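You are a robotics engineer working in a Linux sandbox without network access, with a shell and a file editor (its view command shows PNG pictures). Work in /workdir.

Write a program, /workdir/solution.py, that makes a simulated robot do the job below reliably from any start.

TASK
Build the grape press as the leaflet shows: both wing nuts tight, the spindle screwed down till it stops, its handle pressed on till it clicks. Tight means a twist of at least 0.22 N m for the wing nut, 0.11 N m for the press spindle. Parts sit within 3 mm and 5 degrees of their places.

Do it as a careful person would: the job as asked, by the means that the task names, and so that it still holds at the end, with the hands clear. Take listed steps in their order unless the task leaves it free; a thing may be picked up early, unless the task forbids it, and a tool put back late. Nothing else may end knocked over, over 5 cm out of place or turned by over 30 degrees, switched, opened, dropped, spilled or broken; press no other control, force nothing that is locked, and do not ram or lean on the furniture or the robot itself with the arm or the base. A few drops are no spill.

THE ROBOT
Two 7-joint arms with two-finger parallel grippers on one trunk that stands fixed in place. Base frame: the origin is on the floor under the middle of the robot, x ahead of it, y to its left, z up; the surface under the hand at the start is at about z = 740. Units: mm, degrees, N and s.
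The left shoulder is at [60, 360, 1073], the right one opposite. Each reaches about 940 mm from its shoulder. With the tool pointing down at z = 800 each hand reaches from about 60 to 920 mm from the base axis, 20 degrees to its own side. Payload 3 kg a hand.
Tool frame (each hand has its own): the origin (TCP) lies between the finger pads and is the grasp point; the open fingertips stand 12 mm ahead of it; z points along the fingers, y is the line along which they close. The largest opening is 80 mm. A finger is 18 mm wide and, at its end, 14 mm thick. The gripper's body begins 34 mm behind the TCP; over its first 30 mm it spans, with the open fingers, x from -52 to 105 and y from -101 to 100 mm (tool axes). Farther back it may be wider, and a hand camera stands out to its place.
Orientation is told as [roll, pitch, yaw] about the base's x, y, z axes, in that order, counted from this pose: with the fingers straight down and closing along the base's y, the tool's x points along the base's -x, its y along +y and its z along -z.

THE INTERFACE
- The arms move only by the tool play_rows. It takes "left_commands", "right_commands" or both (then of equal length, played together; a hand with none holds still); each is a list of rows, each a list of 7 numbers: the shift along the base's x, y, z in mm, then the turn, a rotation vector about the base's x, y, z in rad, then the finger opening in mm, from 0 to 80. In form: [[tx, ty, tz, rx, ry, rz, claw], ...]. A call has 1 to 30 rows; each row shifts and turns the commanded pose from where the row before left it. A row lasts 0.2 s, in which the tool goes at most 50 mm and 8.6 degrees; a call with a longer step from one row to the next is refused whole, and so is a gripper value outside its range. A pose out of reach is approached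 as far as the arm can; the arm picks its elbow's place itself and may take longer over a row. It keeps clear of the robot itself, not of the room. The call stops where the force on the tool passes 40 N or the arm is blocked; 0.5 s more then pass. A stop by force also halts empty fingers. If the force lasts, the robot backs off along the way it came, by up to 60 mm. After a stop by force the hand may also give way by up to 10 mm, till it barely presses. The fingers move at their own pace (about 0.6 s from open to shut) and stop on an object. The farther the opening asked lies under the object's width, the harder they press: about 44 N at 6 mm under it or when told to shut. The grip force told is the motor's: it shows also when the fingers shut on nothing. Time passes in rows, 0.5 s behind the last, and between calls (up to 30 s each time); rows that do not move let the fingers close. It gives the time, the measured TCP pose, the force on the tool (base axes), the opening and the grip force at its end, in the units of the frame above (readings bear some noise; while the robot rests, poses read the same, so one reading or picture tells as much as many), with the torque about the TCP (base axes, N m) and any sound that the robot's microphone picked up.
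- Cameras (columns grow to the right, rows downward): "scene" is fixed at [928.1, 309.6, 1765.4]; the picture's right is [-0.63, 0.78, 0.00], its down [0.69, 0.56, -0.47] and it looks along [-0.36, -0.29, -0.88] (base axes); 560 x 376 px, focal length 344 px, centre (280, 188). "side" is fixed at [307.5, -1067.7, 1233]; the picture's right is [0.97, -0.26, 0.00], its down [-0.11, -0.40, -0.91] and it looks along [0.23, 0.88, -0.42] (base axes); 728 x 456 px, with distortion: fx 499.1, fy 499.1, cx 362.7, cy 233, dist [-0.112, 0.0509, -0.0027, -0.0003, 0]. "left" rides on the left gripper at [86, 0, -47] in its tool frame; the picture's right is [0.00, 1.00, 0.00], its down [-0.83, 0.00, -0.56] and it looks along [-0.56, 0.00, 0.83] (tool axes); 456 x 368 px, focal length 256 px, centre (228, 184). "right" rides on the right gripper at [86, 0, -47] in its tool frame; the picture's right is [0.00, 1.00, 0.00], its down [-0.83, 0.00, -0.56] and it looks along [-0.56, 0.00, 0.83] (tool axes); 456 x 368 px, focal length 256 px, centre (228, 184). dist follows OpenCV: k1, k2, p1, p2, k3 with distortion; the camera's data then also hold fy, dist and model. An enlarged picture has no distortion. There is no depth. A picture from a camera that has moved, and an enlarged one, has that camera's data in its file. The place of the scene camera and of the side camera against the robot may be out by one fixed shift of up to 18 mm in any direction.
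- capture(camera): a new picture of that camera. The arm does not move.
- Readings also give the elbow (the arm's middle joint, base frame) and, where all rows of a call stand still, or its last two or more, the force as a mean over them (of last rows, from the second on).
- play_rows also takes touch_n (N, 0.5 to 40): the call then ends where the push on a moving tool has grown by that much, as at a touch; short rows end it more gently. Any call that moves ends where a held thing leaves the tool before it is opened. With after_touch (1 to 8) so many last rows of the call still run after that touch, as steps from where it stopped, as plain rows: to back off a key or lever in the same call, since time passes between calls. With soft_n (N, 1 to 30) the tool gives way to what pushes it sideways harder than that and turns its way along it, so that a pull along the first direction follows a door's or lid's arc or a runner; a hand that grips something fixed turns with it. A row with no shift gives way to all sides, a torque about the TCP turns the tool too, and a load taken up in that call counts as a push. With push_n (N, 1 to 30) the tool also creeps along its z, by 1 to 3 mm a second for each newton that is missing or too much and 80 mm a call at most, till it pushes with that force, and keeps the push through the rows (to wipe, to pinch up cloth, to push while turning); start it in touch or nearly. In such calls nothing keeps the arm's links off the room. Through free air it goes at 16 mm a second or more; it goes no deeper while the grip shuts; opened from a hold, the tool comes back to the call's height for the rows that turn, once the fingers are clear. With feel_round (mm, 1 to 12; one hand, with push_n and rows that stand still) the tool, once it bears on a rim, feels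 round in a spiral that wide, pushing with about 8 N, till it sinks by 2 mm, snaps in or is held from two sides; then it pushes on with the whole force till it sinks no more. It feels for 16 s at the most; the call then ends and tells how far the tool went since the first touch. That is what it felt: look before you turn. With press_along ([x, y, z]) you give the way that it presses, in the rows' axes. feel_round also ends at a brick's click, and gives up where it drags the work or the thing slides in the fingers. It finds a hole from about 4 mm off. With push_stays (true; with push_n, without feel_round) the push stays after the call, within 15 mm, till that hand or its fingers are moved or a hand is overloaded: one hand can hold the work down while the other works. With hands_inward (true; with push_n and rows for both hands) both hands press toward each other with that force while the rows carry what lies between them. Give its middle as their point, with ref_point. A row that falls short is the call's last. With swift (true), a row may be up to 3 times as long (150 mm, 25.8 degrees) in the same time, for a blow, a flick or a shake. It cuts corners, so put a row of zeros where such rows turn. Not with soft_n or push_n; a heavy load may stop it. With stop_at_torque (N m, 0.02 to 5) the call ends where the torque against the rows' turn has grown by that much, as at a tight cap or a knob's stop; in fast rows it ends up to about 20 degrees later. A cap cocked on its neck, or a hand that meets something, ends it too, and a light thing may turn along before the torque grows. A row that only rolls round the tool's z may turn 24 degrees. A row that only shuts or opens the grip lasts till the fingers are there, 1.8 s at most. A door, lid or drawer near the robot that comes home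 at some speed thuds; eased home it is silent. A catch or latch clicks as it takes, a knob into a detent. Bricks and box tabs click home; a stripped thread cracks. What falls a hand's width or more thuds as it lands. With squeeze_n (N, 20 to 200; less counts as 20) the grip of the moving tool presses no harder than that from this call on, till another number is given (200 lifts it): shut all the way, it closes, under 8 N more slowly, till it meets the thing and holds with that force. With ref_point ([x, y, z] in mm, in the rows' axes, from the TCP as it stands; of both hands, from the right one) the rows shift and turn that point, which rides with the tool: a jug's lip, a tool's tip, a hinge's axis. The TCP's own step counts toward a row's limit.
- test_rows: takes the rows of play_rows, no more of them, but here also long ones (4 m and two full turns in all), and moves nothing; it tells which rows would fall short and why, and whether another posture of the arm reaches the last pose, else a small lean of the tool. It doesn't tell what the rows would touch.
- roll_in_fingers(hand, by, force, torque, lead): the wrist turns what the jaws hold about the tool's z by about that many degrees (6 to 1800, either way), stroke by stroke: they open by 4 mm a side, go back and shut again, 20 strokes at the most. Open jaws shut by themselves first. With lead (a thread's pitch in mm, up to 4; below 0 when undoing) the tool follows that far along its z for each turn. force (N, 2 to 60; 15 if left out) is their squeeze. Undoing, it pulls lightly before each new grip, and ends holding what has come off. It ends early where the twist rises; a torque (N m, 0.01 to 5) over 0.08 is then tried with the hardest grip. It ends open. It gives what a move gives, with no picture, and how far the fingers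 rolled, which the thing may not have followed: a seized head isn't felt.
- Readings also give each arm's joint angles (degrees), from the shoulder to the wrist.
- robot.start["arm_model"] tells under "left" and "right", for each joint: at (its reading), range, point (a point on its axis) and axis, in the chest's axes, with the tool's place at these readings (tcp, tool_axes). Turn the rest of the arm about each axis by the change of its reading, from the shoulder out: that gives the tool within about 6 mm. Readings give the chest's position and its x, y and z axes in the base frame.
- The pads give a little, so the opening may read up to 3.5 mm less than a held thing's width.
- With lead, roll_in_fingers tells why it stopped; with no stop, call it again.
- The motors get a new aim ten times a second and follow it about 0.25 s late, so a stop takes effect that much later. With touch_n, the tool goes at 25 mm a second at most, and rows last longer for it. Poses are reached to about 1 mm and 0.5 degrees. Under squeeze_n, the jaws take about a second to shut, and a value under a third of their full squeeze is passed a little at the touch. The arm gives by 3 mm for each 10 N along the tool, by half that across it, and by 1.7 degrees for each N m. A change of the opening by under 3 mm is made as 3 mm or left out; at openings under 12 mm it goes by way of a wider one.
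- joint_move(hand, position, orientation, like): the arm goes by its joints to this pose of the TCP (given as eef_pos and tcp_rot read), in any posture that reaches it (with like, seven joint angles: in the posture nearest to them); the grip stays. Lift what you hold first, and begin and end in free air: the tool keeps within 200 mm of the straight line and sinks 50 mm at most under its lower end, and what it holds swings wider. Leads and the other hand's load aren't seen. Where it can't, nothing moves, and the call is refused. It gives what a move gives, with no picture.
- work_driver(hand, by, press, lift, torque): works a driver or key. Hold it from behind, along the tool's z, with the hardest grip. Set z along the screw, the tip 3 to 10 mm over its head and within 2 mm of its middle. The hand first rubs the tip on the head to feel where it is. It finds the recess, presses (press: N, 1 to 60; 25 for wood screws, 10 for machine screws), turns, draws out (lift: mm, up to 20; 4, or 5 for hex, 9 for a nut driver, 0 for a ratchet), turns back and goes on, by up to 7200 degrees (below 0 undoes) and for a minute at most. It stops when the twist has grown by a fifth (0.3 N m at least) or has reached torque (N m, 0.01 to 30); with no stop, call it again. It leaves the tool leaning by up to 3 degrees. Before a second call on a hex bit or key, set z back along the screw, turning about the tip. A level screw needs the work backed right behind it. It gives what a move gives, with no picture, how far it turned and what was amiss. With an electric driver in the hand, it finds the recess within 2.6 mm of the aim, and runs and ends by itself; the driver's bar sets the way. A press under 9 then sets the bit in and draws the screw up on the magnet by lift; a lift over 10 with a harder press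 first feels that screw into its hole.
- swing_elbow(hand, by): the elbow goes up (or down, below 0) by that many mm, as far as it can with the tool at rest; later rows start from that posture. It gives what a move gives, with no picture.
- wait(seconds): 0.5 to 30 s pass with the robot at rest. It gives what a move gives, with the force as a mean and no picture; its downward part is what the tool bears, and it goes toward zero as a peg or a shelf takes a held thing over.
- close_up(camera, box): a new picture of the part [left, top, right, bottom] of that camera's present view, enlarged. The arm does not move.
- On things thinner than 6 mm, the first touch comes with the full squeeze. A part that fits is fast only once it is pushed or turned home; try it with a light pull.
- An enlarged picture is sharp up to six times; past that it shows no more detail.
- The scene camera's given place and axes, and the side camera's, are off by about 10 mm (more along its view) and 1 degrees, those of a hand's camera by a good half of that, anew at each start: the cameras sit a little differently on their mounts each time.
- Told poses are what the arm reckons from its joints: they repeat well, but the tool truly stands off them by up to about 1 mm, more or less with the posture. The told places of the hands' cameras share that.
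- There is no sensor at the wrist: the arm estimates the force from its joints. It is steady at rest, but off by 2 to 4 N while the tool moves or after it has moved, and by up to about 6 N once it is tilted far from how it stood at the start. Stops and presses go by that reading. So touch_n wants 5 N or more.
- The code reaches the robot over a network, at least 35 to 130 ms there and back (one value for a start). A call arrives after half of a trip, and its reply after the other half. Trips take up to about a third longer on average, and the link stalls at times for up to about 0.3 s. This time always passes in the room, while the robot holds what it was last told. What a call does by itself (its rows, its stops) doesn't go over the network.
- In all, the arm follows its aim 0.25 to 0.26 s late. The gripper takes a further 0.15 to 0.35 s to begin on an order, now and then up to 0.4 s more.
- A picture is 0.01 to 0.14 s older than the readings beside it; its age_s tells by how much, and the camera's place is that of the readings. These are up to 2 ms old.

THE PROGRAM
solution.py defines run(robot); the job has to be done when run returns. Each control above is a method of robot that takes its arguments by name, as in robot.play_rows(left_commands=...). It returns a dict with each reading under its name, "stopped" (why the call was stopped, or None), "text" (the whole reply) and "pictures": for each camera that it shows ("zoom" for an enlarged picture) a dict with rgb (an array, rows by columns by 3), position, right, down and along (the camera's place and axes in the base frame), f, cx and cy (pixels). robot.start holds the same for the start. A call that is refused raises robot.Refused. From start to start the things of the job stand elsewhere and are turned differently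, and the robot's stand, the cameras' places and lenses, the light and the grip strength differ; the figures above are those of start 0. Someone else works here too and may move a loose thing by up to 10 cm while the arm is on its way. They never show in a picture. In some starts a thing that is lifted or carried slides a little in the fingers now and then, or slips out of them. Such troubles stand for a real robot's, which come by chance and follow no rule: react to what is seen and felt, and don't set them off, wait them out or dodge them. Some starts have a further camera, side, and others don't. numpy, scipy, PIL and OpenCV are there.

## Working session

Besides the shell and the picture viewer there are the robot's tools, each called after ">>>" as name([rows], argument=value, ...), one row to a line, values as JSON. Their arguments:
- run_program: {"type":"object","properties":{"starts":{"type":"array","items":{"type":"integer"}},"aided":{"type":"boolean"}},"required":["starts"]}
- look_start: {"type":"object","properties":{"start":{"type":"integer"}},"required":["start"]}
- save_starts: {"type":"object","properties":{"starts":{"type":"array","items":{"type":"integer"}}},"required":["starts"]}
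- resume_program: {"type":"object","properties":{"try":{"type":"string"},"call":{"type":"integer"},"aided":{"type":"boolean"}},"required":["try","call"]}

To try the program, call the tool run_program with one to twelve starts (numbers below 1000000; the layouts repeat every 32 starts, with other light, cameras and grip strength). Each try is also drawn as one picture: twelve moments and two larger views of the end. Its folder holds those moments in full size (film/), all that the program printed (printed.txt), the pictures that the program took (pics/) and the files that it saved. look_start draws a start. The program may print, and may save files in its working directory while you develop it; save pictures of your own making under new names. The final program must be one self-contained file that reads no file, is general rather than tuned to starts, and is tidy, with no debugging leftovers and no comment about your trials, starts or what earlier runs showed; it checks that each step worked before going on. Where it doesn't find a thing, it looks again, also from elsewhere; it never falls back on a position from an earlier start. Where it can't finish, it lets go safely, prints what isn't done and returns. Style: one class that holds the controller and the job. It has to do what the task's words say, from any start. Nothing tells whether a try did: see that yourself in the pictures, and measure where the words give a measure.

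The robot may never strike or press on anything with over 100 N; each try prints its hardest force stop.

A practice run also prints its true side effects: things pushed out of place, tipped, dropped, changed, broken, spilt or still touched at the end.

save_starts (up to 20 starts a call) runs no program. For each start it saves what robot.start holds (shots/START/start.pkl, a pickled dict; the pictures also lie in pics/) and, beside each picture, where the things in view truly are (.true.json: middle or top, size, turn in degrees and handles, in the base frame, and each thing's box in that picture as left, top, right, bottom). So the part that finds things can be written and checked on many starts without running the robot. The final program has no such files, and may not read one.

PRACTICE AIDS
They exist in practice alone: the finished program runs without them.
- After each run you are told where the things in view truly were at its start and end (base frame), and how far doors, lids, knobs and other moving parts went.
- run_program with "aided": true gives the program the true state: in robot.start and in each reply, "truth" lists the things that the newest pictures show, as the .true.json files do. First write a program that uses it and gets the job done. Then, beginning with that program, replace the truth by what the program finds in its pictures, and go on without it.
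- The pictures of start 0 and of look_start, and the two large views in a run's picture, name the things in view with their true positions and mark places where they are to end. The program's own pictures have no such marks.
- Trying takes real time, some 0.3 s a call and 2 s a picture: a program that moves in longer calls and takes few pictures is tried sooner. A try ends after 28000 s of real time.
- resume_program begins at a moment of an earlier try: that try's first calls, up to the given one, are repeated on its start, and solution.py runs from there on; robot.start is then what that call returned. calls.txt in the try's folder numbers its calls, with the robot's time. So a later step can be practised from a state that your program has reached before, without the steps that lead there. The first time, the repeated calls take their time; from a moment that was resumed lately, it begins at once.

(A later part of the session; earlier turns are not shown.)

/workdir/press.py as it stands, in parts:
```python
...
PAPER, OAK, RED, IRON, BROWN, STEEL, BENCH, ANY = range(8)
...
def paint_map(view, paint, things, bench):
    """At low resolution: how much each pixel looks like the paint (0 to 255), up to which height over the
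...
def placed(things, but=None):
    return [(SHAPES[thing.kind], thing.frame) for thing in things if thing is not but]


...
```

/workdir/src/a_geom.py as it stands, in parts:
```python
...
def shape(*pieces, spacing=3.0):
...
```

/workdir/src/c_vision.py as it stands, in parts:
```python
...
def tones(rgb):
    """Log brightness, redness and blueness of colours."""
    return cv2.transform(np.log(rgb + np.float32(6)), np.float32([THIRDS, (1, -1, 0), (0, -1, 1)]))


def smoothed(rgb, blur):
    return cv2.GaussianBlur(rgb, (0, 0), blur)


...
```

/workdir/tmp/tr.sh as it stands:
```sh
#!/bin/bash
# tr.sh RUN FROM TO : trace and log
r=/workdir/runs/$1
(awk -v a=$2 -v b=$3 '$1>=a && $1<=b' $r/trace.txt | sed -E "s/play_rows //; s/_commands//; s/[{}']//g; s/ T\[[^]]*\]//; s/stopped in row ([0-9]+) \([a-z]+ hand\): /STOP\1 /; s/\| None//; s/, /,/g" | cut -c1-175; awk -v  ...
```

View /workdir/tmp/m.png

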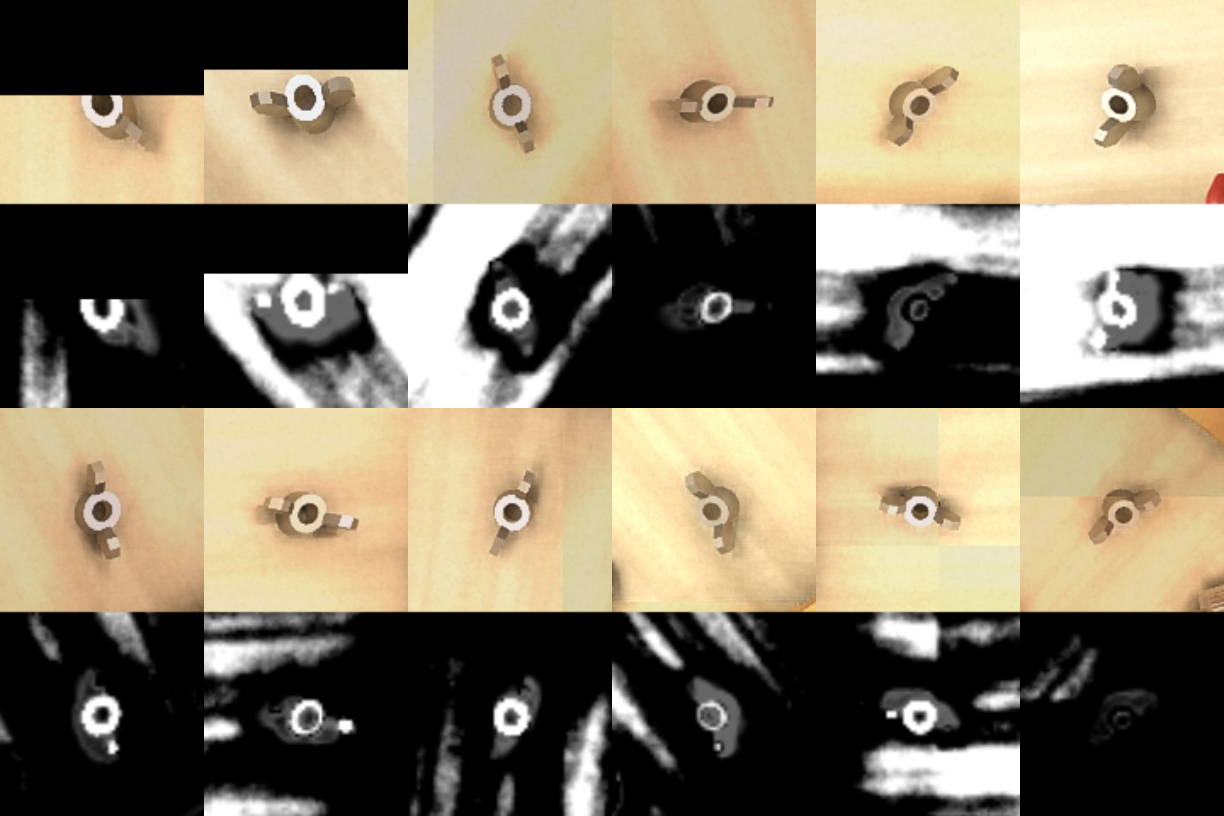

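```bash
cd /workdir/tmp && cat > n41b.py <<'E'
from loadS import *
import glob
views,more,things=pickle.load(open('/workdir/runs/028_start41/kept/297_everywhere.pkl','rb'))
ims=[]
for v in views[2:18:4]:
    pm,sc=paint_map(v,STEEL,placed(things),np.array([[0,-900],[1500,900.]]))
    ims.append(np.vstack([cv2.resize(v.rgb[...,::-1],(400,323)),np.repeat(cv2.resize(pm,(400,323))[...,:1],3,2)]))
    t=tones(smoothed(v.rgb,1.5)).reshape(-1,3); rgb=v.rgb.reshape(-1,3)
    print(v.bench.round(2))
    for lo in (4.6,4.8,5.0,5.1,5.2,5.3,5.4):
        m=(t[:,0]>lo)&(t[:,0]<lo+.1)
        if m.sum()>500: print('   ',lo,m.sum(),np.median(t[m],0)[1:].round(2),np.median(rgb[m],0))
cv2.imwrite('/workdir/tmp/m.png',np.hstack(ims))
E
python n41b.py; ls /workdir/runs/028_start41/pics | head -5; ls /workdir/runs/028_start41/pics | wc -l
```

```text
[ 5.3   0.1  -0.27]
    4.6 21084 [ 0.52 -0.42] [163.  96.  60.]
    4.8 24717 [ 0.34 -0.4 ] [177. 123.  81.]
    5.0 40986 [ 0.2 -0.3] [195. 158. 114.]
    5.1 56228 [ 0.19 -0.28] [210. 172. 132.]
    5.2 219131 [ 0.11 -0.27] [220. 198. 150.]
    5.3 135622 [ 0.08 -0.24] [237. 209. 168.]
    5.4 1439 [ 0.04 -0.21] [240. 230. 186.]
[ 5.34  0.1  -0.27]
    4.6 40640 [ 0.49 -0.42] [161.  97.  62.]
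    4.8 14549 [ 0.45 -0.43] [189. 118.  74.]
    5.0 16316 [ 0.18 -0.28] [187. 156. 126.]
    5.1 18399 [ 0.21 -0.31] [221. 174. 128.]
    5.2 75913 [ 0.12 -0.31] [231. 203. 147.]
    5.3 225319 [ 0.08 -0.24] [231. 213. 169.]
    5.4 19319 [ 0.04 -0.06] [238. 229. 205.]
[ 4.82  0.15 -0.24]
    4.6 15713 [ 0.17 -0.28] [121. 100.  78.]
    4.8 33818 [ 0.17 -0.27] [153. 128.  97.]
    5.0 60215 [ 0.14 -0.24] [177. 152. 119.]
    5.1 13721 [ 0.09 -0.2 ] [188. 172. 141.]
[ 5.14  0.15 -0.24]
    4.6 43047 [ 0.41 -0.35] [149.  95.  64.]
    4.8 17558 [ 0.18 -0.26] [152. 125.  96.]
    5.0 79651 [ 0.16 -0.26] [185. 157. 121.]
    5.1 119165 [ 0.15 -0.24] [201. 172. 134.]
    5.2 72333 [ 0.13 -0.23] [218. 191. 149.]
    5.3 41718 [ 0.09 -0.17] [232. 210. 176.]
    5.4 17984 [ 0.06 -0.14] [240. 225. 196.]
000_left.json
000_left.png
000_right.json
000_right.png
000_scene.json
1448
```

View /workdir/tmp/m.png

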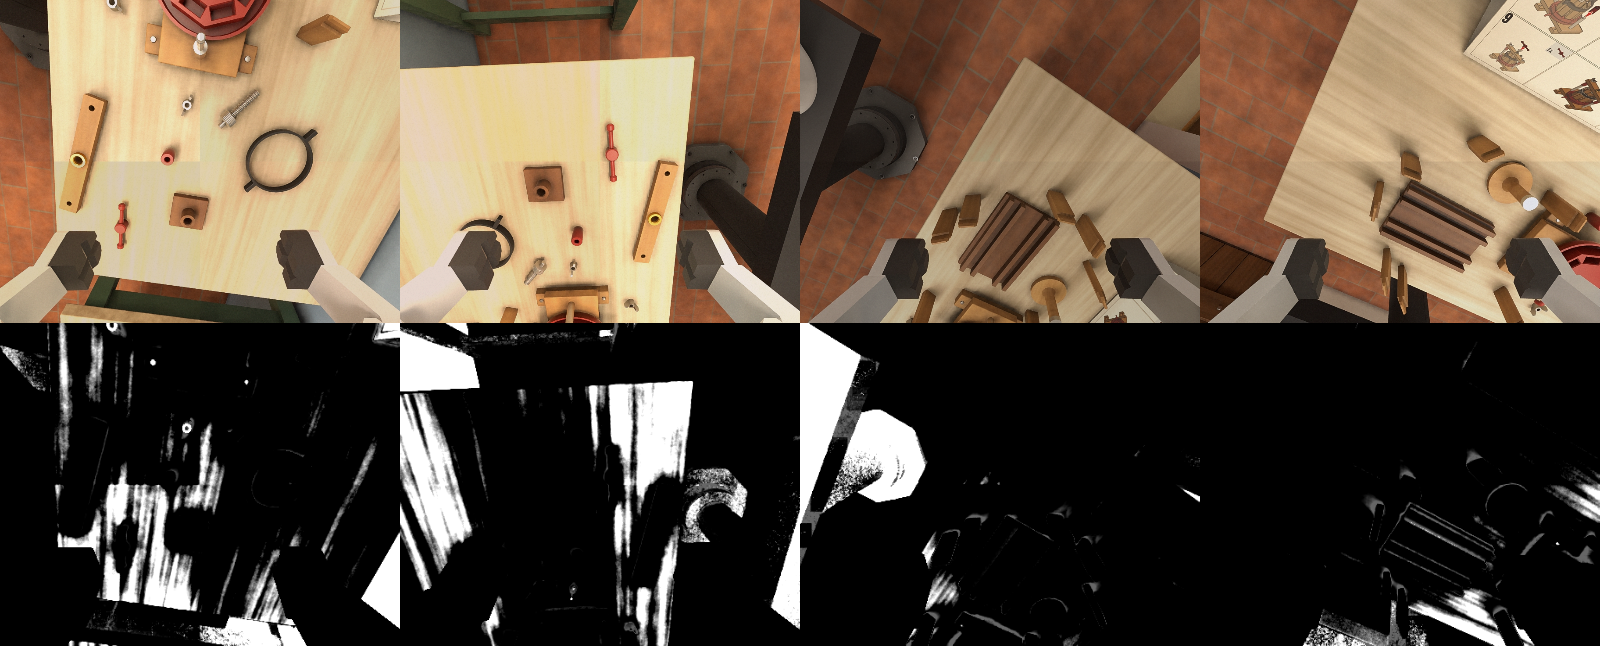

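```bash
cd /workdir/tmp && ls ../runs/028_start41/pics | grep png | sed -n '10,30p' | tr '\n' ' '; cat > n41c.py <<'E'
import cv2,numpy as np,glob,sys
d=sys.argv[1]
F=sorted(glob.glob(d+'/pics/*.png'),key=lambda f:int(f.split('/')[-1].split('_')[0]))
k=0
for i,f in enumerate(F[:140]):
    if 'zoom' not in f and all('zoom' in g for g in F[i+1:i+5]):
        a=cv2.imread(f)[...,::-1]; h,w=a.shape[:2]
        s='%s %s p50 %s p95 %s max %s |'%(f.split('/')[-1],a.shape[:2],np.median(a.reshape(-1,3),0),np.percentile(a.reshape(-1,3),95,0),a.max((0,1)))
        for g,(x,y) in zip(F[i+1:i+5],((0,0),(0,h//2),(w//2,0),(w//2,h//2))):
            t=cv2.imread(g)[...,::-1]; s+=' %.2f'%(t.mean()/a[y:y+h//2,x:x+w//2].mean())
        print(s); k+=1
        if k in (2,4):
            out=[]
            for g,(x,y) in zip(F[i+1:i+5],((0,0),(0,h//2),(w//2,0),(w//2,h//2))):
                t=cv2.GaussianBlur(cv2.resize(cv2.imread(g)[...,::-1],(w//2,h//2),interpolation=cv2.INTER_AREA),(0,0),2); p=cv2.GaussianBlur(a[y:y+h//2,x:x+w//2],(0,0),2)
                for c in range(3): print('     ',c,[ (v,int(np.median(t[...,c][abs(p[...,c].astype(int)-v)<2]))) for v in (60,100,140,170,200,220,235,245,252) if (abs(p[...,c].astype(int)-v)<2).sum()>20]) if c<2 else 0
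E
python n41c.py ../runs/028_start41 | cut -c1-200
```

```text
016_left.png 017_zoom.png 020_left.png 021_zoom.png 025_left.png 026_zoom.png 029_left.png 030_zoom.png 031_zoom.png 032_zoom.png 033_zoom.png 036_left.png 037_zoom.png 038_zoom.png 039_zoom.png 040_zoom.png 042_left.png 043_zoom.png 044_zoom.png 045_zoom.png 046_zoom.png 029_left.png (368, 456) p50 [146.  98.  71.] p95 [231. 206. 165.] max [255 255 250] | 1.07 1.16 1.15 1.18
036_left.png (368, 456) p50 [156. 102.  73.] p95 [251. 227. 187.] max [255 255 255] | 0.97 1.07 1.13 1.13
      0 [(60, 64), (100, 103), (140, 142), (170, 172), (200, 197), (220, 214), (235, 221), (245, 224), (252, 225)]
      1 [(60, 60), (100, 100), (140, 140), (170, 168), (200, 197), (220, 207), (235, 215), (245, 221)]
      0 [(60, 69), (100, 112), (140, 153), (170, 186), (200, 215), (220, 228), (235, 234), (245, 236)]
      1 [(60, 67), (100, 111), (140, 153), (170, 185), (200, 213), (220, 229), (235, 239)]
      0 [(60, 66), (100, 112), (140, 160), (170, 196), (200, 229), (220, 243), (235, 250), (245, 252)]
      1 [(60, 67), (100, 109), (140, 160), (170, 197), (200, 225), (220, 240)]
      0 [(60, 70), (100, 115), (140, 157), (170, 191), (200, 219)]
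      1 [(60, 70), (100, 114), (140, 159), (170, 189)]
042_left.png (368, 456) p50 [189. 162. 125.] p95 [250. 230. 200.] max [255 255 255] | 1.02 1.01 1.10 1.15
049_left.png (368, 456) p50 [193. 165. 130.] p95 [231. 207. 171.] max [255 255 255] | 1.03 1.15 1.06 1.17
      0 [(60, 59), (100, 105), (140, 147), (170, 182), (200, 208), (220, 216), (235, 231)]
      1 [(60, 61), (100, 105), (140, 151), (170, 177), (200, 204), (235, 237)]
      0 [(60, 73), (100, 119), (140, 162), (170, 195), (200, 229), (220, 242), (235, 247)]
      1 [(60, 71), (100, 115), (140, 160), (170, 199), (200, 226)]
      0 [(100, 112), (140, 147), (170, 181), (200, 214), (220, 219)]
      1 [(60, 67), (100, 106), (140, 151), (170, 182), (200, 201)]
      0 [(60, 75), (100, 121), (140, 165), (170, 198), (200, 230), (220, 243)]
      1 [(60, 74), (100, 120), (140, 166), (170, 199), (200, 232)]
057_left.png (368, 456) p50 [189. 159. 121.] p95 [242. 215. 173.] max [255 255 255] | 1.03 1.09 1.06 1.10
064_left.png (368, 456) p50 [174. 148. 116.] p95 [226. 207. 177.] max [255 251 250] | 1.13 1.20 1.11 1.23
072_left.png (368, 456) p50 [154. 131. 102.] p95 [208. 186. 152.] max [255 240 224] | 1.18 1.25 1.14 1.27
079_left.png (368, 456) p50 [170. 145. 111.] p95 [230. 209. 177.] max [255 255 255] | 1.12 1.15 1.25 1.26
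086_left.png (368, 456) p50 [159. 120.  86.] p95 [234. 209. 171.] max [255 255 255] | 1.03 1.25 1.08 1.16
093_left.png (368, 456) p50 [139.  90.  64.] p95 [221. 196. 157.] max [255 255 252] | 1.11 1.20 1.14 1.20
104_right.png (368, 456) p50 [188. 136.  96.] p95 [255. 243. 189.] max [255 255 255] | 1.13 1.10 1.05 1.12
111_right.png (368, 456) p50 [212. 180. 138.] p95 [255. 241. 186.] max [255 255 255] | 1.15 1.13 1.19 1.13
118_right.png (368, 456) p50 [225. 195. 151.] p95 [255. 234. 183.] max [255 255 255] | 1.02 1.21 1.09 1.13
126_right.png (368, 456) p50 [229. 198. 150.] p95 [255. 237. 186.] max [255 255 255] | 1.12 1.11 1.14 1.09
133_right.png (368, 456) p50 [220. 192. 146.] p95 [252. 221. 172.] max [255 255 255] | 1.15 1.19 1.20 1.19
141_right.png (368, 456) p50 [235. 205. 155.] p95 [255. 247. 192.] max [255 255 255] | 1.05 1.09 1.01 1.07
148_right.png (368, 456) p50 [210. 182. 139.] p95 [251. 224. 178.] max [255 255 255] | 1.13 1.23 1.19 1.20
154_right.png (368, 456) p50 [222. 191. 148.] p95 [255. 231. 181.] max [255 255 255] | 1.12 1.14 1.18 1.13
161_right.png (368, 456) p50 [183. 145. 106.] p95 [255. 226. 176.] max [255 255 255] | 1.25 1.14 1.20 1.15
167_right.png (368, 456) p50 [173. 142. 101.] p95 [250. 221. 174.] max [255 255 255] | 1.17 1.23 1.26 1.21
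195_right.png (368, 456) p50 [217. 182. 131.] p95 [255. 255. 211.] max [255 255 255] | 1.00 1.11 1.08 1.10
201_right.png (368, 456) p50 [197. 167. 127.] p95 [255. 232. 181.] max [255 255 255] | 1.21 1.20 1.27 1.18
208_right.png (368, 456) p50 [215. 186. 141.] p95 [255. 225. 176.] max [255 255 255] | 1.09 1.25 1.19 1.19
```

```bash
cd /workdir && ls runs/028_start41 | tr '\n' ' '; cat runs/028_start41/pics/105_zoom.json; echo; cat runs/028_start41/pics/104_right.json; echo; ls shots | tr '\n' ' '; du -sh runs data; df -h /workdir | tail -1; tmp/tr.sh 028_start40 525 540 | cut -c1-170;  tmp/tr.sh 028_start42 166 212 | grep -v "^[0-9]* [0-9.]* \(left\|right\): [0-9]* |" | cut -c1-170
```

```text
calls.txt film film.png kept log.txt pics printed.txt solution.py state text.txt trace.txt {"position": [396.4, -482.0, 1134.9], "right": [-0.6435, 0.7655, -0.0002], "down": [0.7184, 0.6041, 0.345], "along": [0.2643, 0.2218, -0.9386], "f": 512.5, "cx": 456.0, "cy": 368.0, "age_s": 0.049}
{"position": [396.4, -482.0, 1134.9], "right": [-0.6434, 0.7655, -0.0003], "down": [0.7184, 0.6041, 0.345], "along": [0.2643, 0.2217, -0.9386], "f": 256.3, "cx": 228.0, "cy": 184.0, "age_s": 0.029}
0 1 10 11 12 13 14 15 16 17 18 19 2 20 21 22 23 24 25 26 27 28 29 3 30 31 4 5 6 7 8 9 7.6G	runs
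2.4G	data
/dev/vda        252G   12G   70G  15% /
525 701.4 right: 5 | [491.1,-459.6,812.5] [-0.1,0.0,56.1] F[-0.1,0.2,-0.9] gap 20.8 J[-9,14,-3,148,3,18,-71] 
527.5   >> 527 701 hold sleeve 0.70 len 145 d[-0.3 0.4 0.6|-0.0 0.0 0.1] gap 20.8
528 706.3 right: 20 | [676.6,-334.4,812.9] [0.0,-0.3,-82.1] F[-0.6,0.2,-1.9] gap 20.8 J[28,38,-26,111,26,38,68] 
529 707.4 swing_elbow hand: right,by: 400 | [676.8,-334.4,812.6] [0.0,-0.3,-82.5] F[-0.1,-0.7,0.5] gap 20.8 J[22,36,-20,111,19,36,73] 
530 710.1 right: 6,touch_n: 8 | [677.0,-334.2,760.9] [0.0,-0.3,-82.5] F[0.9,2.4,-0.2] gap 20.8 J[20,42,-17,109,21,32,71] 
531 711.1 right: 2 | [677.0,-334.2,761.0] [0.0,-0.3,-82.5] F[0.8,2.3,-0.3] gap 20.8 J[20,42,-17,109,21,32,71] 
533.5   >> 533 711 hold sleeve 0.68 len 139 d[-0.2 -0.5 0.1|0.0 0.0 -0.1] gap 20.8
534 712.3 right: 1 | [677.0,-334.3,761.0] [0.0,-0.3,-82.5] F[0.8,2.3,-0.4] gap 20.8 J[20,42,-17,109,21,32,71] 
535 713.6 right: 2,touch_n: 7 | [677.0,-334.1,752.7] [0.0,-0.3,-82.5] F[0.5,0.8,0.0] gap 20.8 J[20,43,-17,109,22,31,71] | STOP2 the force on the tool passed its limit at 
536 714.8 right: 1 | [677.1,-334.0,752.7] [0.0,-0.3,-82.5] F[1.0,1.3,0.1] gap 31.9 J[20,43,-17,109,22,31,71] 
537 716.8 right: 7 | [676.9,-334.7,811.1] [0.0,-0.3,-82.5] F[0.0,1.6,-0.6] gap 31.9 J[22,36,-20,111,19,36,73] 
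539.5   >> 539 717 confirm sleeve 0.59 d[-1.2 0.2 0.0|-0.0 0.0 0.2] far 0.59 d[-1.2 0.2 0.0|-0.0 0.0 0.2]
539.5   >> 539 717 plan sleeve (672.6 -302.5 751.4 y-82.3 t90.0) right lean 37 slide [0. 0. 0.] w23 /52 to (537.1 -1.6 861.0 y60.0 t0.0) cost 14
540 720.5 right: 11 | [671.2,-323.2,883.4] [0.2,15.0,-119.9] F[-0.7,0.3,0.3] gap 31.9 J[21,25,-19,118,37,36,94] 
166.5   >> 166 142 calibrated right (536.8 0.2 740.3 y-0.0 t0.0) 0.72
166.5   >> 166 142 found stave (682.8 -52.8 740.0 y66.7 t0.0) 0.74 
166.5   >> 166 142 found stave (720.1 210.8 740.0 y145.9 t0.0) 0.69 
166.5   >> 166 142 found stave (513.2 158.7 740.0 y158.7 t0.0) 0.64 
166.5   >> 166 142 found stave (552.1 308.8 740.0 y-131.5 t0.0) 0.68 
166.5   >> 166 142 found stave (462.0 257.6 751.8 y46.4 t0.0) 0.67 free
166.5   >> 166 142 found stave (621.0 51.7 740.0 y22.1 t0.0) 0.69 
166.5   >> 166 142 found beam (431.1 28.3 740.0 y-89.0 t0.0) 0.63 
166.5   >> 166 142 found stave (387.3 192.8 747.0 y-173.3 t90.0) 0.61 
166.5   >> 166 142 found stave (468.0 441.7 740.0 y154.2 t0.0) 0.72 
166.5   >> 166 142 found ram (612.4 193.5 740.0 y0.0 t0.0) 0.57 
166.5   >> 166 142 found handle (402.2 -386.6 740.0 y-78.8 t0.0) 0.72 
166.5   >> 166 142 found sleeve (700.2 -412.8 740.0 y0.0 t0.0) 0.54 
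166.5   >> 166 142 found sleeve (369.0 6.0 740.0 y0.0 t0.0) 0.41 
166.5   >> 166 142 found hoop (548.2 -221.8 740.0 y-4.5 t0.0) 0.73 
166.5   >> 166 142 found stand (566.5 -384.8 740.0 y-0.0 t0.0) 0.57 
166.5   >> 166 142 found rack (459.4 305.3 740.0 y-90.7 t0.0) 0.45 
166.5   >> 166 142 found spindle (300.7 -252.4 746.6 y1.9 t83.4) 0.48 
166.5   >> 166 142 found nut (357.6 111.7 740.0 y-81.0 t0.0) 0.68 
166.5   >> 166 142 found nut (348.7 -59.7 740.0 y86.2 t0.0) 0.64 
166.5   >> 166 142 plan beam (431.1 28.3 740.0 y-89.0 t0.0) right lean 0 slide [-23.   9.   0.] DRAG
169.5   >> 169 179 confirm beam 0.54 d[0.2 -0.6 0.0|0.0 0.0 -0.0] far 0.55 d[0.2 -0.6 0.0|0.0 0.0 -0.0]
171 184.3 right: 10,touch_n: 8 | [425.7,25.9,776.2] [0.1,0.0,90.1] F[-0.6,0.8,0.7] gap 0.0 J[36,29,9,129,-11,22,-36] | STOP10 the force on the tool changed by as much as 
172 186.8 right: 14,push_n: 10 | [419.6,29.6,776.3] [-0.1,0.1,90.1] F[-1.1,0.8,1.4] gap 10.0 J[37,29,9,130,-12,22,-34] | STOP11 the force on the tool passed its limit at 
175 196.0 swing_elbow hand: right,by: 400 | [282.9,110.0,998.9] [0.0,-10.1,-30.1] F[0.4,0.1,-0.5] gap 79.9 J[50,1,17,128,-13,52,106] 
204.5   >> 204 211 found beam (428.8 29.8 740.0 y90.6 t0.0) 0.70 
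204.5   >> 204 211 plan beam (428.8 29.8 740.0 y90.6 t0.0) left lean 0 slide [-23.   9.   0.] DRAG
207 225.2 swing_elbow hand: right,by: 400 | [249.4,-680.5,1130.8] [-0.1,-0.1,0.0] F[-0.5,1.2,0.6] gap 79.9 J[-34,-36,-21,142,-13,73,-48] 
208 226.6 joint_move hand: right,position: [250.0,-680.0,1130.0],orientation: [0,0,0],like: [-59.29139245679658,-33.59418048068978,0.0030488331374877785,142.3071843356701
210 234.8 swing_elbow hand: left,by: 400 | [432.8,32.9,866.1] [-0.2,-0.1,-0.1] F[-2.0,-0.9,-1.2] gap 0.0 J[3,15,37,138,-18,31,54] 
211.5   >> 211 235 confirm beam 0.82 d[0.5 0.4 0.0|0.0 0.0 0.1] far 0.82 d[0.5 0.4 0.0|0.0 0.0 0.1]
```

```bash
cd /workdir && tmp/tr.sh 028_start42 168 173 | cut -c1-200; tmp/tr.sh 028_start42 212 217 | cut -c1-200; grep -A4 "^== 172$" runs/028_start42/text.txt | cut -c1-700; grep -A4 "^== 214$" runs/028_start42/text.txt | cut -c1-500; awk '$1>=215 && $1<=260' runs/028_start42/log.txt | cut -c1-150; tmp/tr.sh 028_start45 752 764 | cut -c1-220; tmp/tr.sh 028_start47 1036 1046 | cut -c1-220
```

```text
169.5   >> 169 179 confirm beam 0.54 d[0.2 -0.6 0.0|0.0 0.0 -0.0] far 0.55 d[0.2 -0.6 0.0|0.0 0.0 -0.0]
170 179.6 right: 1 | [426.8,25.2,867.4] [0.1,0.0,90.1] F[0.2,0.7,0.9] gap 0.0 J[34,17,12,131,-6,33,-39] 
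171 184.3 right: 10,touch_n: 8 | [425.7,25.9,776.2] [0.1,0.0,90.1] F[-0.6,0.8,0.7] gap 0.0 J[36,29,9,129,-11,22,-36] | STOP10 the force on the tool changed by as much as was a
172 186.8 right: 14,push_n: 10 | [419.6,29.6,776.3] [-0.1,0.1,90.1] F[-1.1,0.8,1.4] gap 10.0 J[37,29,9,130,-12,22,-34] | STOP11 the force on the tool passed its limit at 40 N 
173 189.4 right: 10 | [419.2,28.8,917.2] [-0.1,0.0,90.1] F[-1.2,1.3,-0.6] gap 0.0 J[33,10,14,131,-4,39,-40] 
212 235.6 left: 1 | [433.8,33.1,866.0] [-0.2,-0.2,-0.1] F[-2.1,-0.7,-0.4] gap 0.0 J[3,15,37,138,-18,31,54] 
213 240.1 left: 10,touch_n: 8 | [433.8,33.6,776.0] [-0.1,-0.1,-0.1] F[-1.0,0.8,1.4] gap 0.0 J[12,29,24,135,-32,22,64] | STOP10 the force on the tool changed by as much as was 
214 243.5 left: 14,push_n: 10 | [412.6,40.3,776.1] [-0.3,-0.2,-0.1] F[2.7,-1.3,10.0] gap 0.0 J[13,27,24,139,-33,19,66] 
215 246.1 left: 10 | [409.7,42.5,912.5] [-0.2,-0.1,-0.1] F[-0.8,-0.2,-0.5] gap 0.0 J[1,3,41,143,-3,35,44] 
216 246.9 left: 1 | [412.9,40.5,917.2] [-0.2,-0.1,-0.1] F[-1.9,-1.1,-0.5] gap 0.0 J[1,3,41,142,-3,36,44] 
217 250.0 left: 9 | [281.3,-44.2,998.0] [0.2,-9.8,30.0] F[-0.3,-0.8,-0.9] gap 79.9 J[9,-15,54,140,3,49,91] 
== 172
right joints allow a turn about the tool's z of: [200.0, -210.0]
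stops so far: 1, the hardest at 40 N
stopped in row 11 (right hand): the force on the tool passed its limit at 40 N (the readings are from after the stop); the commanded pose is now the measured one
== 173
== 214
left joints allow a turn about the tool's z of: [300.0, -120.0]
stops so far: 1, the hardest at 40 N
== 215
left joints allow a turn about the tool's z of: [290.0, -70.0]
247 265 found beam (408.2 36.8 740.0 y91.2 t0.0) 0.64 
247 265 plan stave (682.8 -52.8 740.0 y66.7 t0.0) left lean 0 slide [0. 0. 0.] w14 /0 to (490.8 -18.7 782.0 y112.5 t0.0) cost 0
250 275 confirm stave 0.48 d[0.8 0.6 0.0|0.0 -0.0 0.1] far 0.49 d[0.8 0.6 0.0|0.0 -0.0 0.2]
259 288 inspect stave 0.66 (682.8 -52.8 740.0 y66.7 t0.0) -> (683.4 -52.3 740.0 y66.8 t0.0) 3 
259 288 plan stave (683.4 -52.3 740.0 y66.8 t0.0) left lean 0 slide [0. 0. 0.] w14 /0 to (490.8 -18.7 782.0 y112.5 t0.0) cost 0
752 1071.5 right: 30 | [702.1,-346.1,815.2] [4.2,28.8,-73.8] F[-2.8,-0.4,0.3] gap 42.7 J[-6,41,1,98,35,53,45] 
753 1073.1 right: 5 | [702.8,-347.1,812.6] [-0.2,30.7,-82.5] F[-1.9,-1.7,-1.1] gap 42.7 J[-6,42,0,97,37,55,52] 
754 1074.4 right: 4 | [703.0,-348.8,814.3] [-0.2,30.7,-82.5] F[-1.2,-1.1,-1.2] gap 42.7 J[-6,41,0,97,37,55,52] 
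756.5   >> 756 1074 confirm spindle 0.41 d[0.4 -0.1 0.0|0.0 0.0 -0.2] far 0.38 d[0.1 -0.3 0.0|0.0 -0.0 1.0]
757 1077.5 right: 6,touch_n: 8 | [703.0,-348.5,756.2] [-0.2,30.7,-82.5] F[-3.4,-0.6,-0.3] gap 42.7 J[-6,48,1,95,38,52,49] 
758 1079.1 right: 1 | [703.6,-348.6,756.2] [0.2,31.0,-82.3] F[-1.8,-0.4,0.0] gap 25.8 J[-6,48,1,95,39,51,49] 
759 1080.8 right: 3,touch_n: 16 | [703.0,-349.1,786.8] [0.2,31.0,-82.3] F[-1.9,-1.1,-0.8] gap 0.0 J[-6,45,1,96,38,53,50] | STOP3 the held thing left the tool; the commanded po
759.5   >> 759 1081 TROUBLE the spindle has caught on something @move_part>move_part
760 1082.0 right: 1 | [702.9,-349.3,786.3] [0.1,31.0,-82.3] F[-2.7,-1.5,-0.9] gap 10.0 J[-6,45,1,96,38,53,50] 
761 1085.7 right: 8,touch_n: 25 | [702.4,-349.2,860.9] [0.1,31.0,-82.3] F[-1.5,-2.5,-0.5] gap 10.0 J[-6,36,0,99,36,58,54] 
762 1088.8 right: 9 | [702.8,-302.9,1043.4] [0.0,15.1,-89.9] F[-2.7,-0.4,-1.2] gap 80.0 J[6,18,-6,99,19,64,82] 
1036.5   >> 1036 1401 confirm spindle 0.38 d[-0.1 0.0 0.0|-0.0 -0.0 0.1] far 0.34 d[-1.7 2.0 0.0|0.0 0.0 -2.2]
1037 1404.6 right: 6,touch_n: 8 | [816.9,-271.5,755.5] [0.3,1.0,16.2] F[-0.7,0.2,0.7] gap 43.1 J[7,65,-1,62,1,54,-10] 
1038 1405.8 right: 1 | [816.8,-271.5,755.5] [0.3,1.0,16.2] F[-0.8,0.4,0.8] gap 25.7 J[7,65,-1,62,1,54,-10] 
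1039 1407.7 right: 3,touch_n: 16 | [817.5,-271.4,785.8] [0.3,0.9,16.2] F[0.0,0.2,-0.2] gap 25.7 J[7,62,-1,64,1,56,-10] 
1040 1409.3 right: 5 | [817.1,-271.6,814.4] [0.3,1.0,16.2] F[-0.2,1.2,-0.9] gap 13.3 J[7,59,-1,65,1,57,-10] 
1040.5   >> 1040 1409 TROUBLE the spindle has slipped @move_part>pick
1041 1410.3 right: 1,touch_n: 25 | [817.1,-271.7,815.0] [0.3,1.0,16.2] F[-0.2,1.4,-1.0] gap 13.3 J[7,59,-1,65,1,58,-10] 
1042 1411.6 right: 3 | [826.2,-271.8,814.8] [0.3,1.1,16.2] F[-0.5,1.1,-0.9] gap 13.3 J[7,61,-1,60,1,60,-10] 
1043 1413.1 right: 6,touch_n: 7 | [827.0,-271.6,806.4] [0.2,1.0,16.2] F[-1.2,0.7,0.1] gap 13.3 J[7,62,-1,60,1,59,-10] | STOP2 the force on the tool changed by as much as was a
1044 1414.4 right: 1 | [827.0,-271.6,806.4] [0.2,1.0,16.2] F[-1.2,1.0,0.7] gap 33.2 J[7,62,-1,60,1,59,-10] 
1045 1416.4 right: 7 | [826.4,-271.5,857.8] [0.2,1.0,16.2] F[-1.3,0.2,1.2] gap 33.2 J[7,57,-1,61,1,63,-10] 
1046 1421.4 right: 18 | [825.5,-225.1,1042.8] [-0.1,14.8,-90.2] F[0.0,0.4,0.5] gap 79.7 J[12,48,-10,51,23,80,91] 
```

```bash
cd /workdir && awk '$1>=375 && $1<=480 || $1>=595 && $1<=700 || $1>=1020 && $1<=1080' runs/028_start43/log.txt | cut -c1-150 | grep -v " seat base"; awk '$1>=625 && $1<=720' runs/028_start47/log.txt | cut -c1-150;  awk '$1>=630 && $1<=700' runs/028_start42/log.txt | cut -c1-150
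```

```text
386 505 inspect stave 0.60 (477.7 342.9 749.0 y-1.2 t90.3) -> (478.4 343.6 749.5 y-1.5 t89.3) 3 free
386 505 plan stave (478.4 343.6 749.5 y-1.5 t89.3) left lean 37 slide [0. 0. 0.] w30 /52 to (594.5 254.4 740.0 y180.0 t0.0) cost 21
389 510 confirm stave 0.64 d[1.9 -1.1 -0.1|0.1 1.2 0.4] far 0.65 d[1.9 -1.1 -0.1|-0.1 1.5 0.4]
391 517 TROUBLE the fingers missed the stave @move_part>move_part
424 544 gone stave (478.4 343.6 749.5 y-1.5 t89.3) 0.00
424 544 found stave (517.4 274.3 749.5 y0.5 t90.5) 0.61 free
424 544 plan stave (490.2 418.5 748.5 y15.1 t90.5) left lean 30 slide [0. 0. 0.] w30 /60 to (519.5 529.4 740.0 y120.0 t0.0) cost 29
436 564 inspect stave 0.48 (490.2 418.5 748.5 y15.1 t90.5) -> (492.2 420.7 753.2 y15.2 t90.4) 3 free
436 564 TROUBLE the stave is not where it was @move_part>move_part
471 600 found stave (490.8 418.1 747.0 y15.2 t90.0) 0.60 
471 600 plan stave (490.8 418.1 747.0 y15.2 t90.0) left lean 30 slide [0. 0. 0.] w30 /60 to (519.5 529.4 740.0 y120.0 t0.0) cost 29
599 804 seated stave 0.67 len 185 d[-0.3 1.5 2.2|0.0 0.5 -0.5]
599 804 MOUNTED stave
599 804 plan ram (633.6 1.4 740.0 y-0.0 t0.0) left lean 0 slide [0. 0. 0.] w22 /0 to (486.5 50.4 803.7 y-135.0 t0.0) cost 4
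604 815 confirm ram 0.34 d[-1.5 1.7 0.0|-0.0 0.0 0.2] far 0.32 d[-2.8 1.4 0.0|-0.0 0.0 3.0]
615 830 inspect ram 0.40 (633.6 1.4 740.0 y-0.0 t0.0) -> (632.4 2.7 743.1 y-0.3 t0.5) 3 free
615 830 TROUBLE the ram is not where it was @move_part>confirm
647 848 found ram (631.6 2.6 742.0 y-0.0 t0.4) 0.41 free
647 848 plan ram (631.6 2.6 742.0 y-0.0 t0.4) left lean 0 slide [0. 0. 0.] w22 /0 to (486.5 50.4 803.7 y-120.0 t0.0) cost 4
656 864 inspect ram 0.39 (631.6 2.6 742.0 y-0.0 t0.4) -> (632.4 2.8 743.2 y0.2 t0.4) 3 free
656 864 TROUBLE the ram is not where it was @move_part>move_part
688 884 found ram (631.6 2.4 742.0 y0.0 t0.4) 0.45 free
688 884 plan ram (631.6 2.4 742.0 y0.0 t0.4) left lean 0 slide [0. 0. 0.] w22 /0 to (486.5 50.4 803.7 y-135.0 t0.0) cost 4
698 901 inspect ram 0.41 (631.6 2.4 742.0 y0.0 t0.4) -> (632.2 2.7 742.6 y1.3 t0.4) 3 free
698 901 plan ram (632.2 2.7 742.6 y0.0 t0.4) left lean 0 slide [0. 0. 0.] w22 /0 to (486.5 50.4 803.7 y-135.0 t0.0) cost 4
1027 1485 inspect nut 0.63 (486.4 -47.6 916.5 y160.4 t0.0) -> (486.5 -47.2 920.2 y160.4 t0.6) 3 free
1027 1485 plan nut (486.5 -47.2 920.2 y160.4 t0.6) left lean 1 slide [0. 0. 0.] w38 /0 to (486.4 -47.6 916.5 y90.0 t0.0) cost 1
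1031 1491 confirm nut 0.45 d[0.8 0.3 -0.9|0.2 -0.1 -0.1] far 0.44 d[0.8 -0.1 -1.3|0.2 -0.2 -0.1]
1034 1496 TROUBLE the nut has caught on something @move_part>move_part
1036 1499 TROUBLE stopped in row 4 (left hand): the held thing left the tool; the commanded pose is now the measured one @put>travel
1075 1536 found nut (487.2 -48.2 915.7 y148.1 t0.2) 0.63 free
1075 1536 MOUNTED nut
1079 1548 height nut 0.72 d[-0.0 -0.5 -0.4|0.0 0.0 -0.1] over 6.8 first 0.72
627 825 inspect nut 0.72 (337.9 -255.0 739.1 y14.1 t0.1) -> (337.9 -254.7 740.0 y14.2 t0.0) 3 
627 825 plan nut (437.1 -524.5 740.0 y-45.0 t0.0) right lean 0 slide [0. 0. 0.] w38 /0 to (537.3 -2.6 916.5 y-0.0 t0.0) cost 4
630 830 confirm nut 0.74 d[-0.8 -0.2 0.0|0.0 0.0 0.2] far 0.74 d[-0.8 -0.2 0.0|0.0 0.0 0.2]
633 838 TROUBLE the fingers missed the nut @move_part>move_part
667 868 gone nut (436.3 -524.7 740.0 y-44.8 t0.0) 0.03
667 868 found nut (500.0 -467.9 740.0 y130.1 t0.0) 0.71 
667 868 plan nut (337.9 -254.7 740.0 y14.2 t0.0) left lean 0 slide [0. 0. 0.] w38 /0 to (537.2 -198.6 916.5 y-0.0 t0.0) cost 3
675 892 confirm nut 0.77 d[-1.0 -0.6 0.0|-0.0 0.0 -0.2] far 0.77 d[-1.0 -0.6 0.0|-0.0 0.0 -0.2]
682 904 hold nut 0.77 len 160 d[0.1 -0.4 -0.0|-0.0 -0.2 0.4] gap 36.9
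687 909 hold nut 0.73 len 160 d[-0.1 -0.1 0.2|-0.0 0.0 0.1] gap 36.9
688 909 seat base 0.40 len 300 d[-0.5 0.2 0.7|0.0 0.0 -0.0]
690 911 put nut d[-0.4 -0.5 -0.9|-0.2 0.2 -0.1] F [-0.7  2.2  5.1]
696 918 seated nut 0.64 len 169 d[-0.8 0.5 0.2|0.1 0.0 0.1]
696 918 MOUNTED nut
699 922 height nut 0.62 d[-0.6 -0.3 -0.0|0.0 0.0 0.8] over 8.0 first 0.62
633 819 seated beam 0.78 len 389 d[-0.5 0.2 0.4|0.2 0.1 0.1]
633 819 MOUNTED beam
633 819 plan nut (357.6 111.7 740.0 y-81.0 t0.0) right lean 0 slide [0. 0. 0.] w38 /0 to (537.0 -97.5 916.5 y-0.0 t0.0) cost 0
636 824 confirm nut 0.02 d[0.3 -0.0 0.0|0.0 0.0 0.0] far 0.02 d[5.5 -1.7 0.0|0.0 0.0 -0.4]
651 851 inspect nut 0.03 (357.6 111.7 740.0 y-81.0 t0.0) -> (358.5 111.4 740.0 y-21.1 t0.0) 3 
651 851 TROUBLE the nut is not where it was @move_part>confirm
684 874 found nut (337.0 35.0 740.0 y108.3 t0.0) 0.68 
684 874 plan nut (348.7 -59.7 740.0 y86.2 t0.0) left lean 0 slide [0. 0. 0.] w38 /0 to (537.0 -97.5 916.5 y90.0 t0.0) cost 1
687 880 confirm nut 0.69 d[0.6 -0.1 0.0|0.0 0.0 0.1] far 0.70 d[0.6 -0.1 0.0|0.0 0.0 0.1]
694 889 hold nut 0.73 len 163 d[0.2 -0.5 0.0|0.1 -0.0 0.1] gap 37.3
695 890 TROUBLE stopped in row 3 (left hand): the held thing left the tool; the commanded pose is now the measured one @move_part>travel
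```

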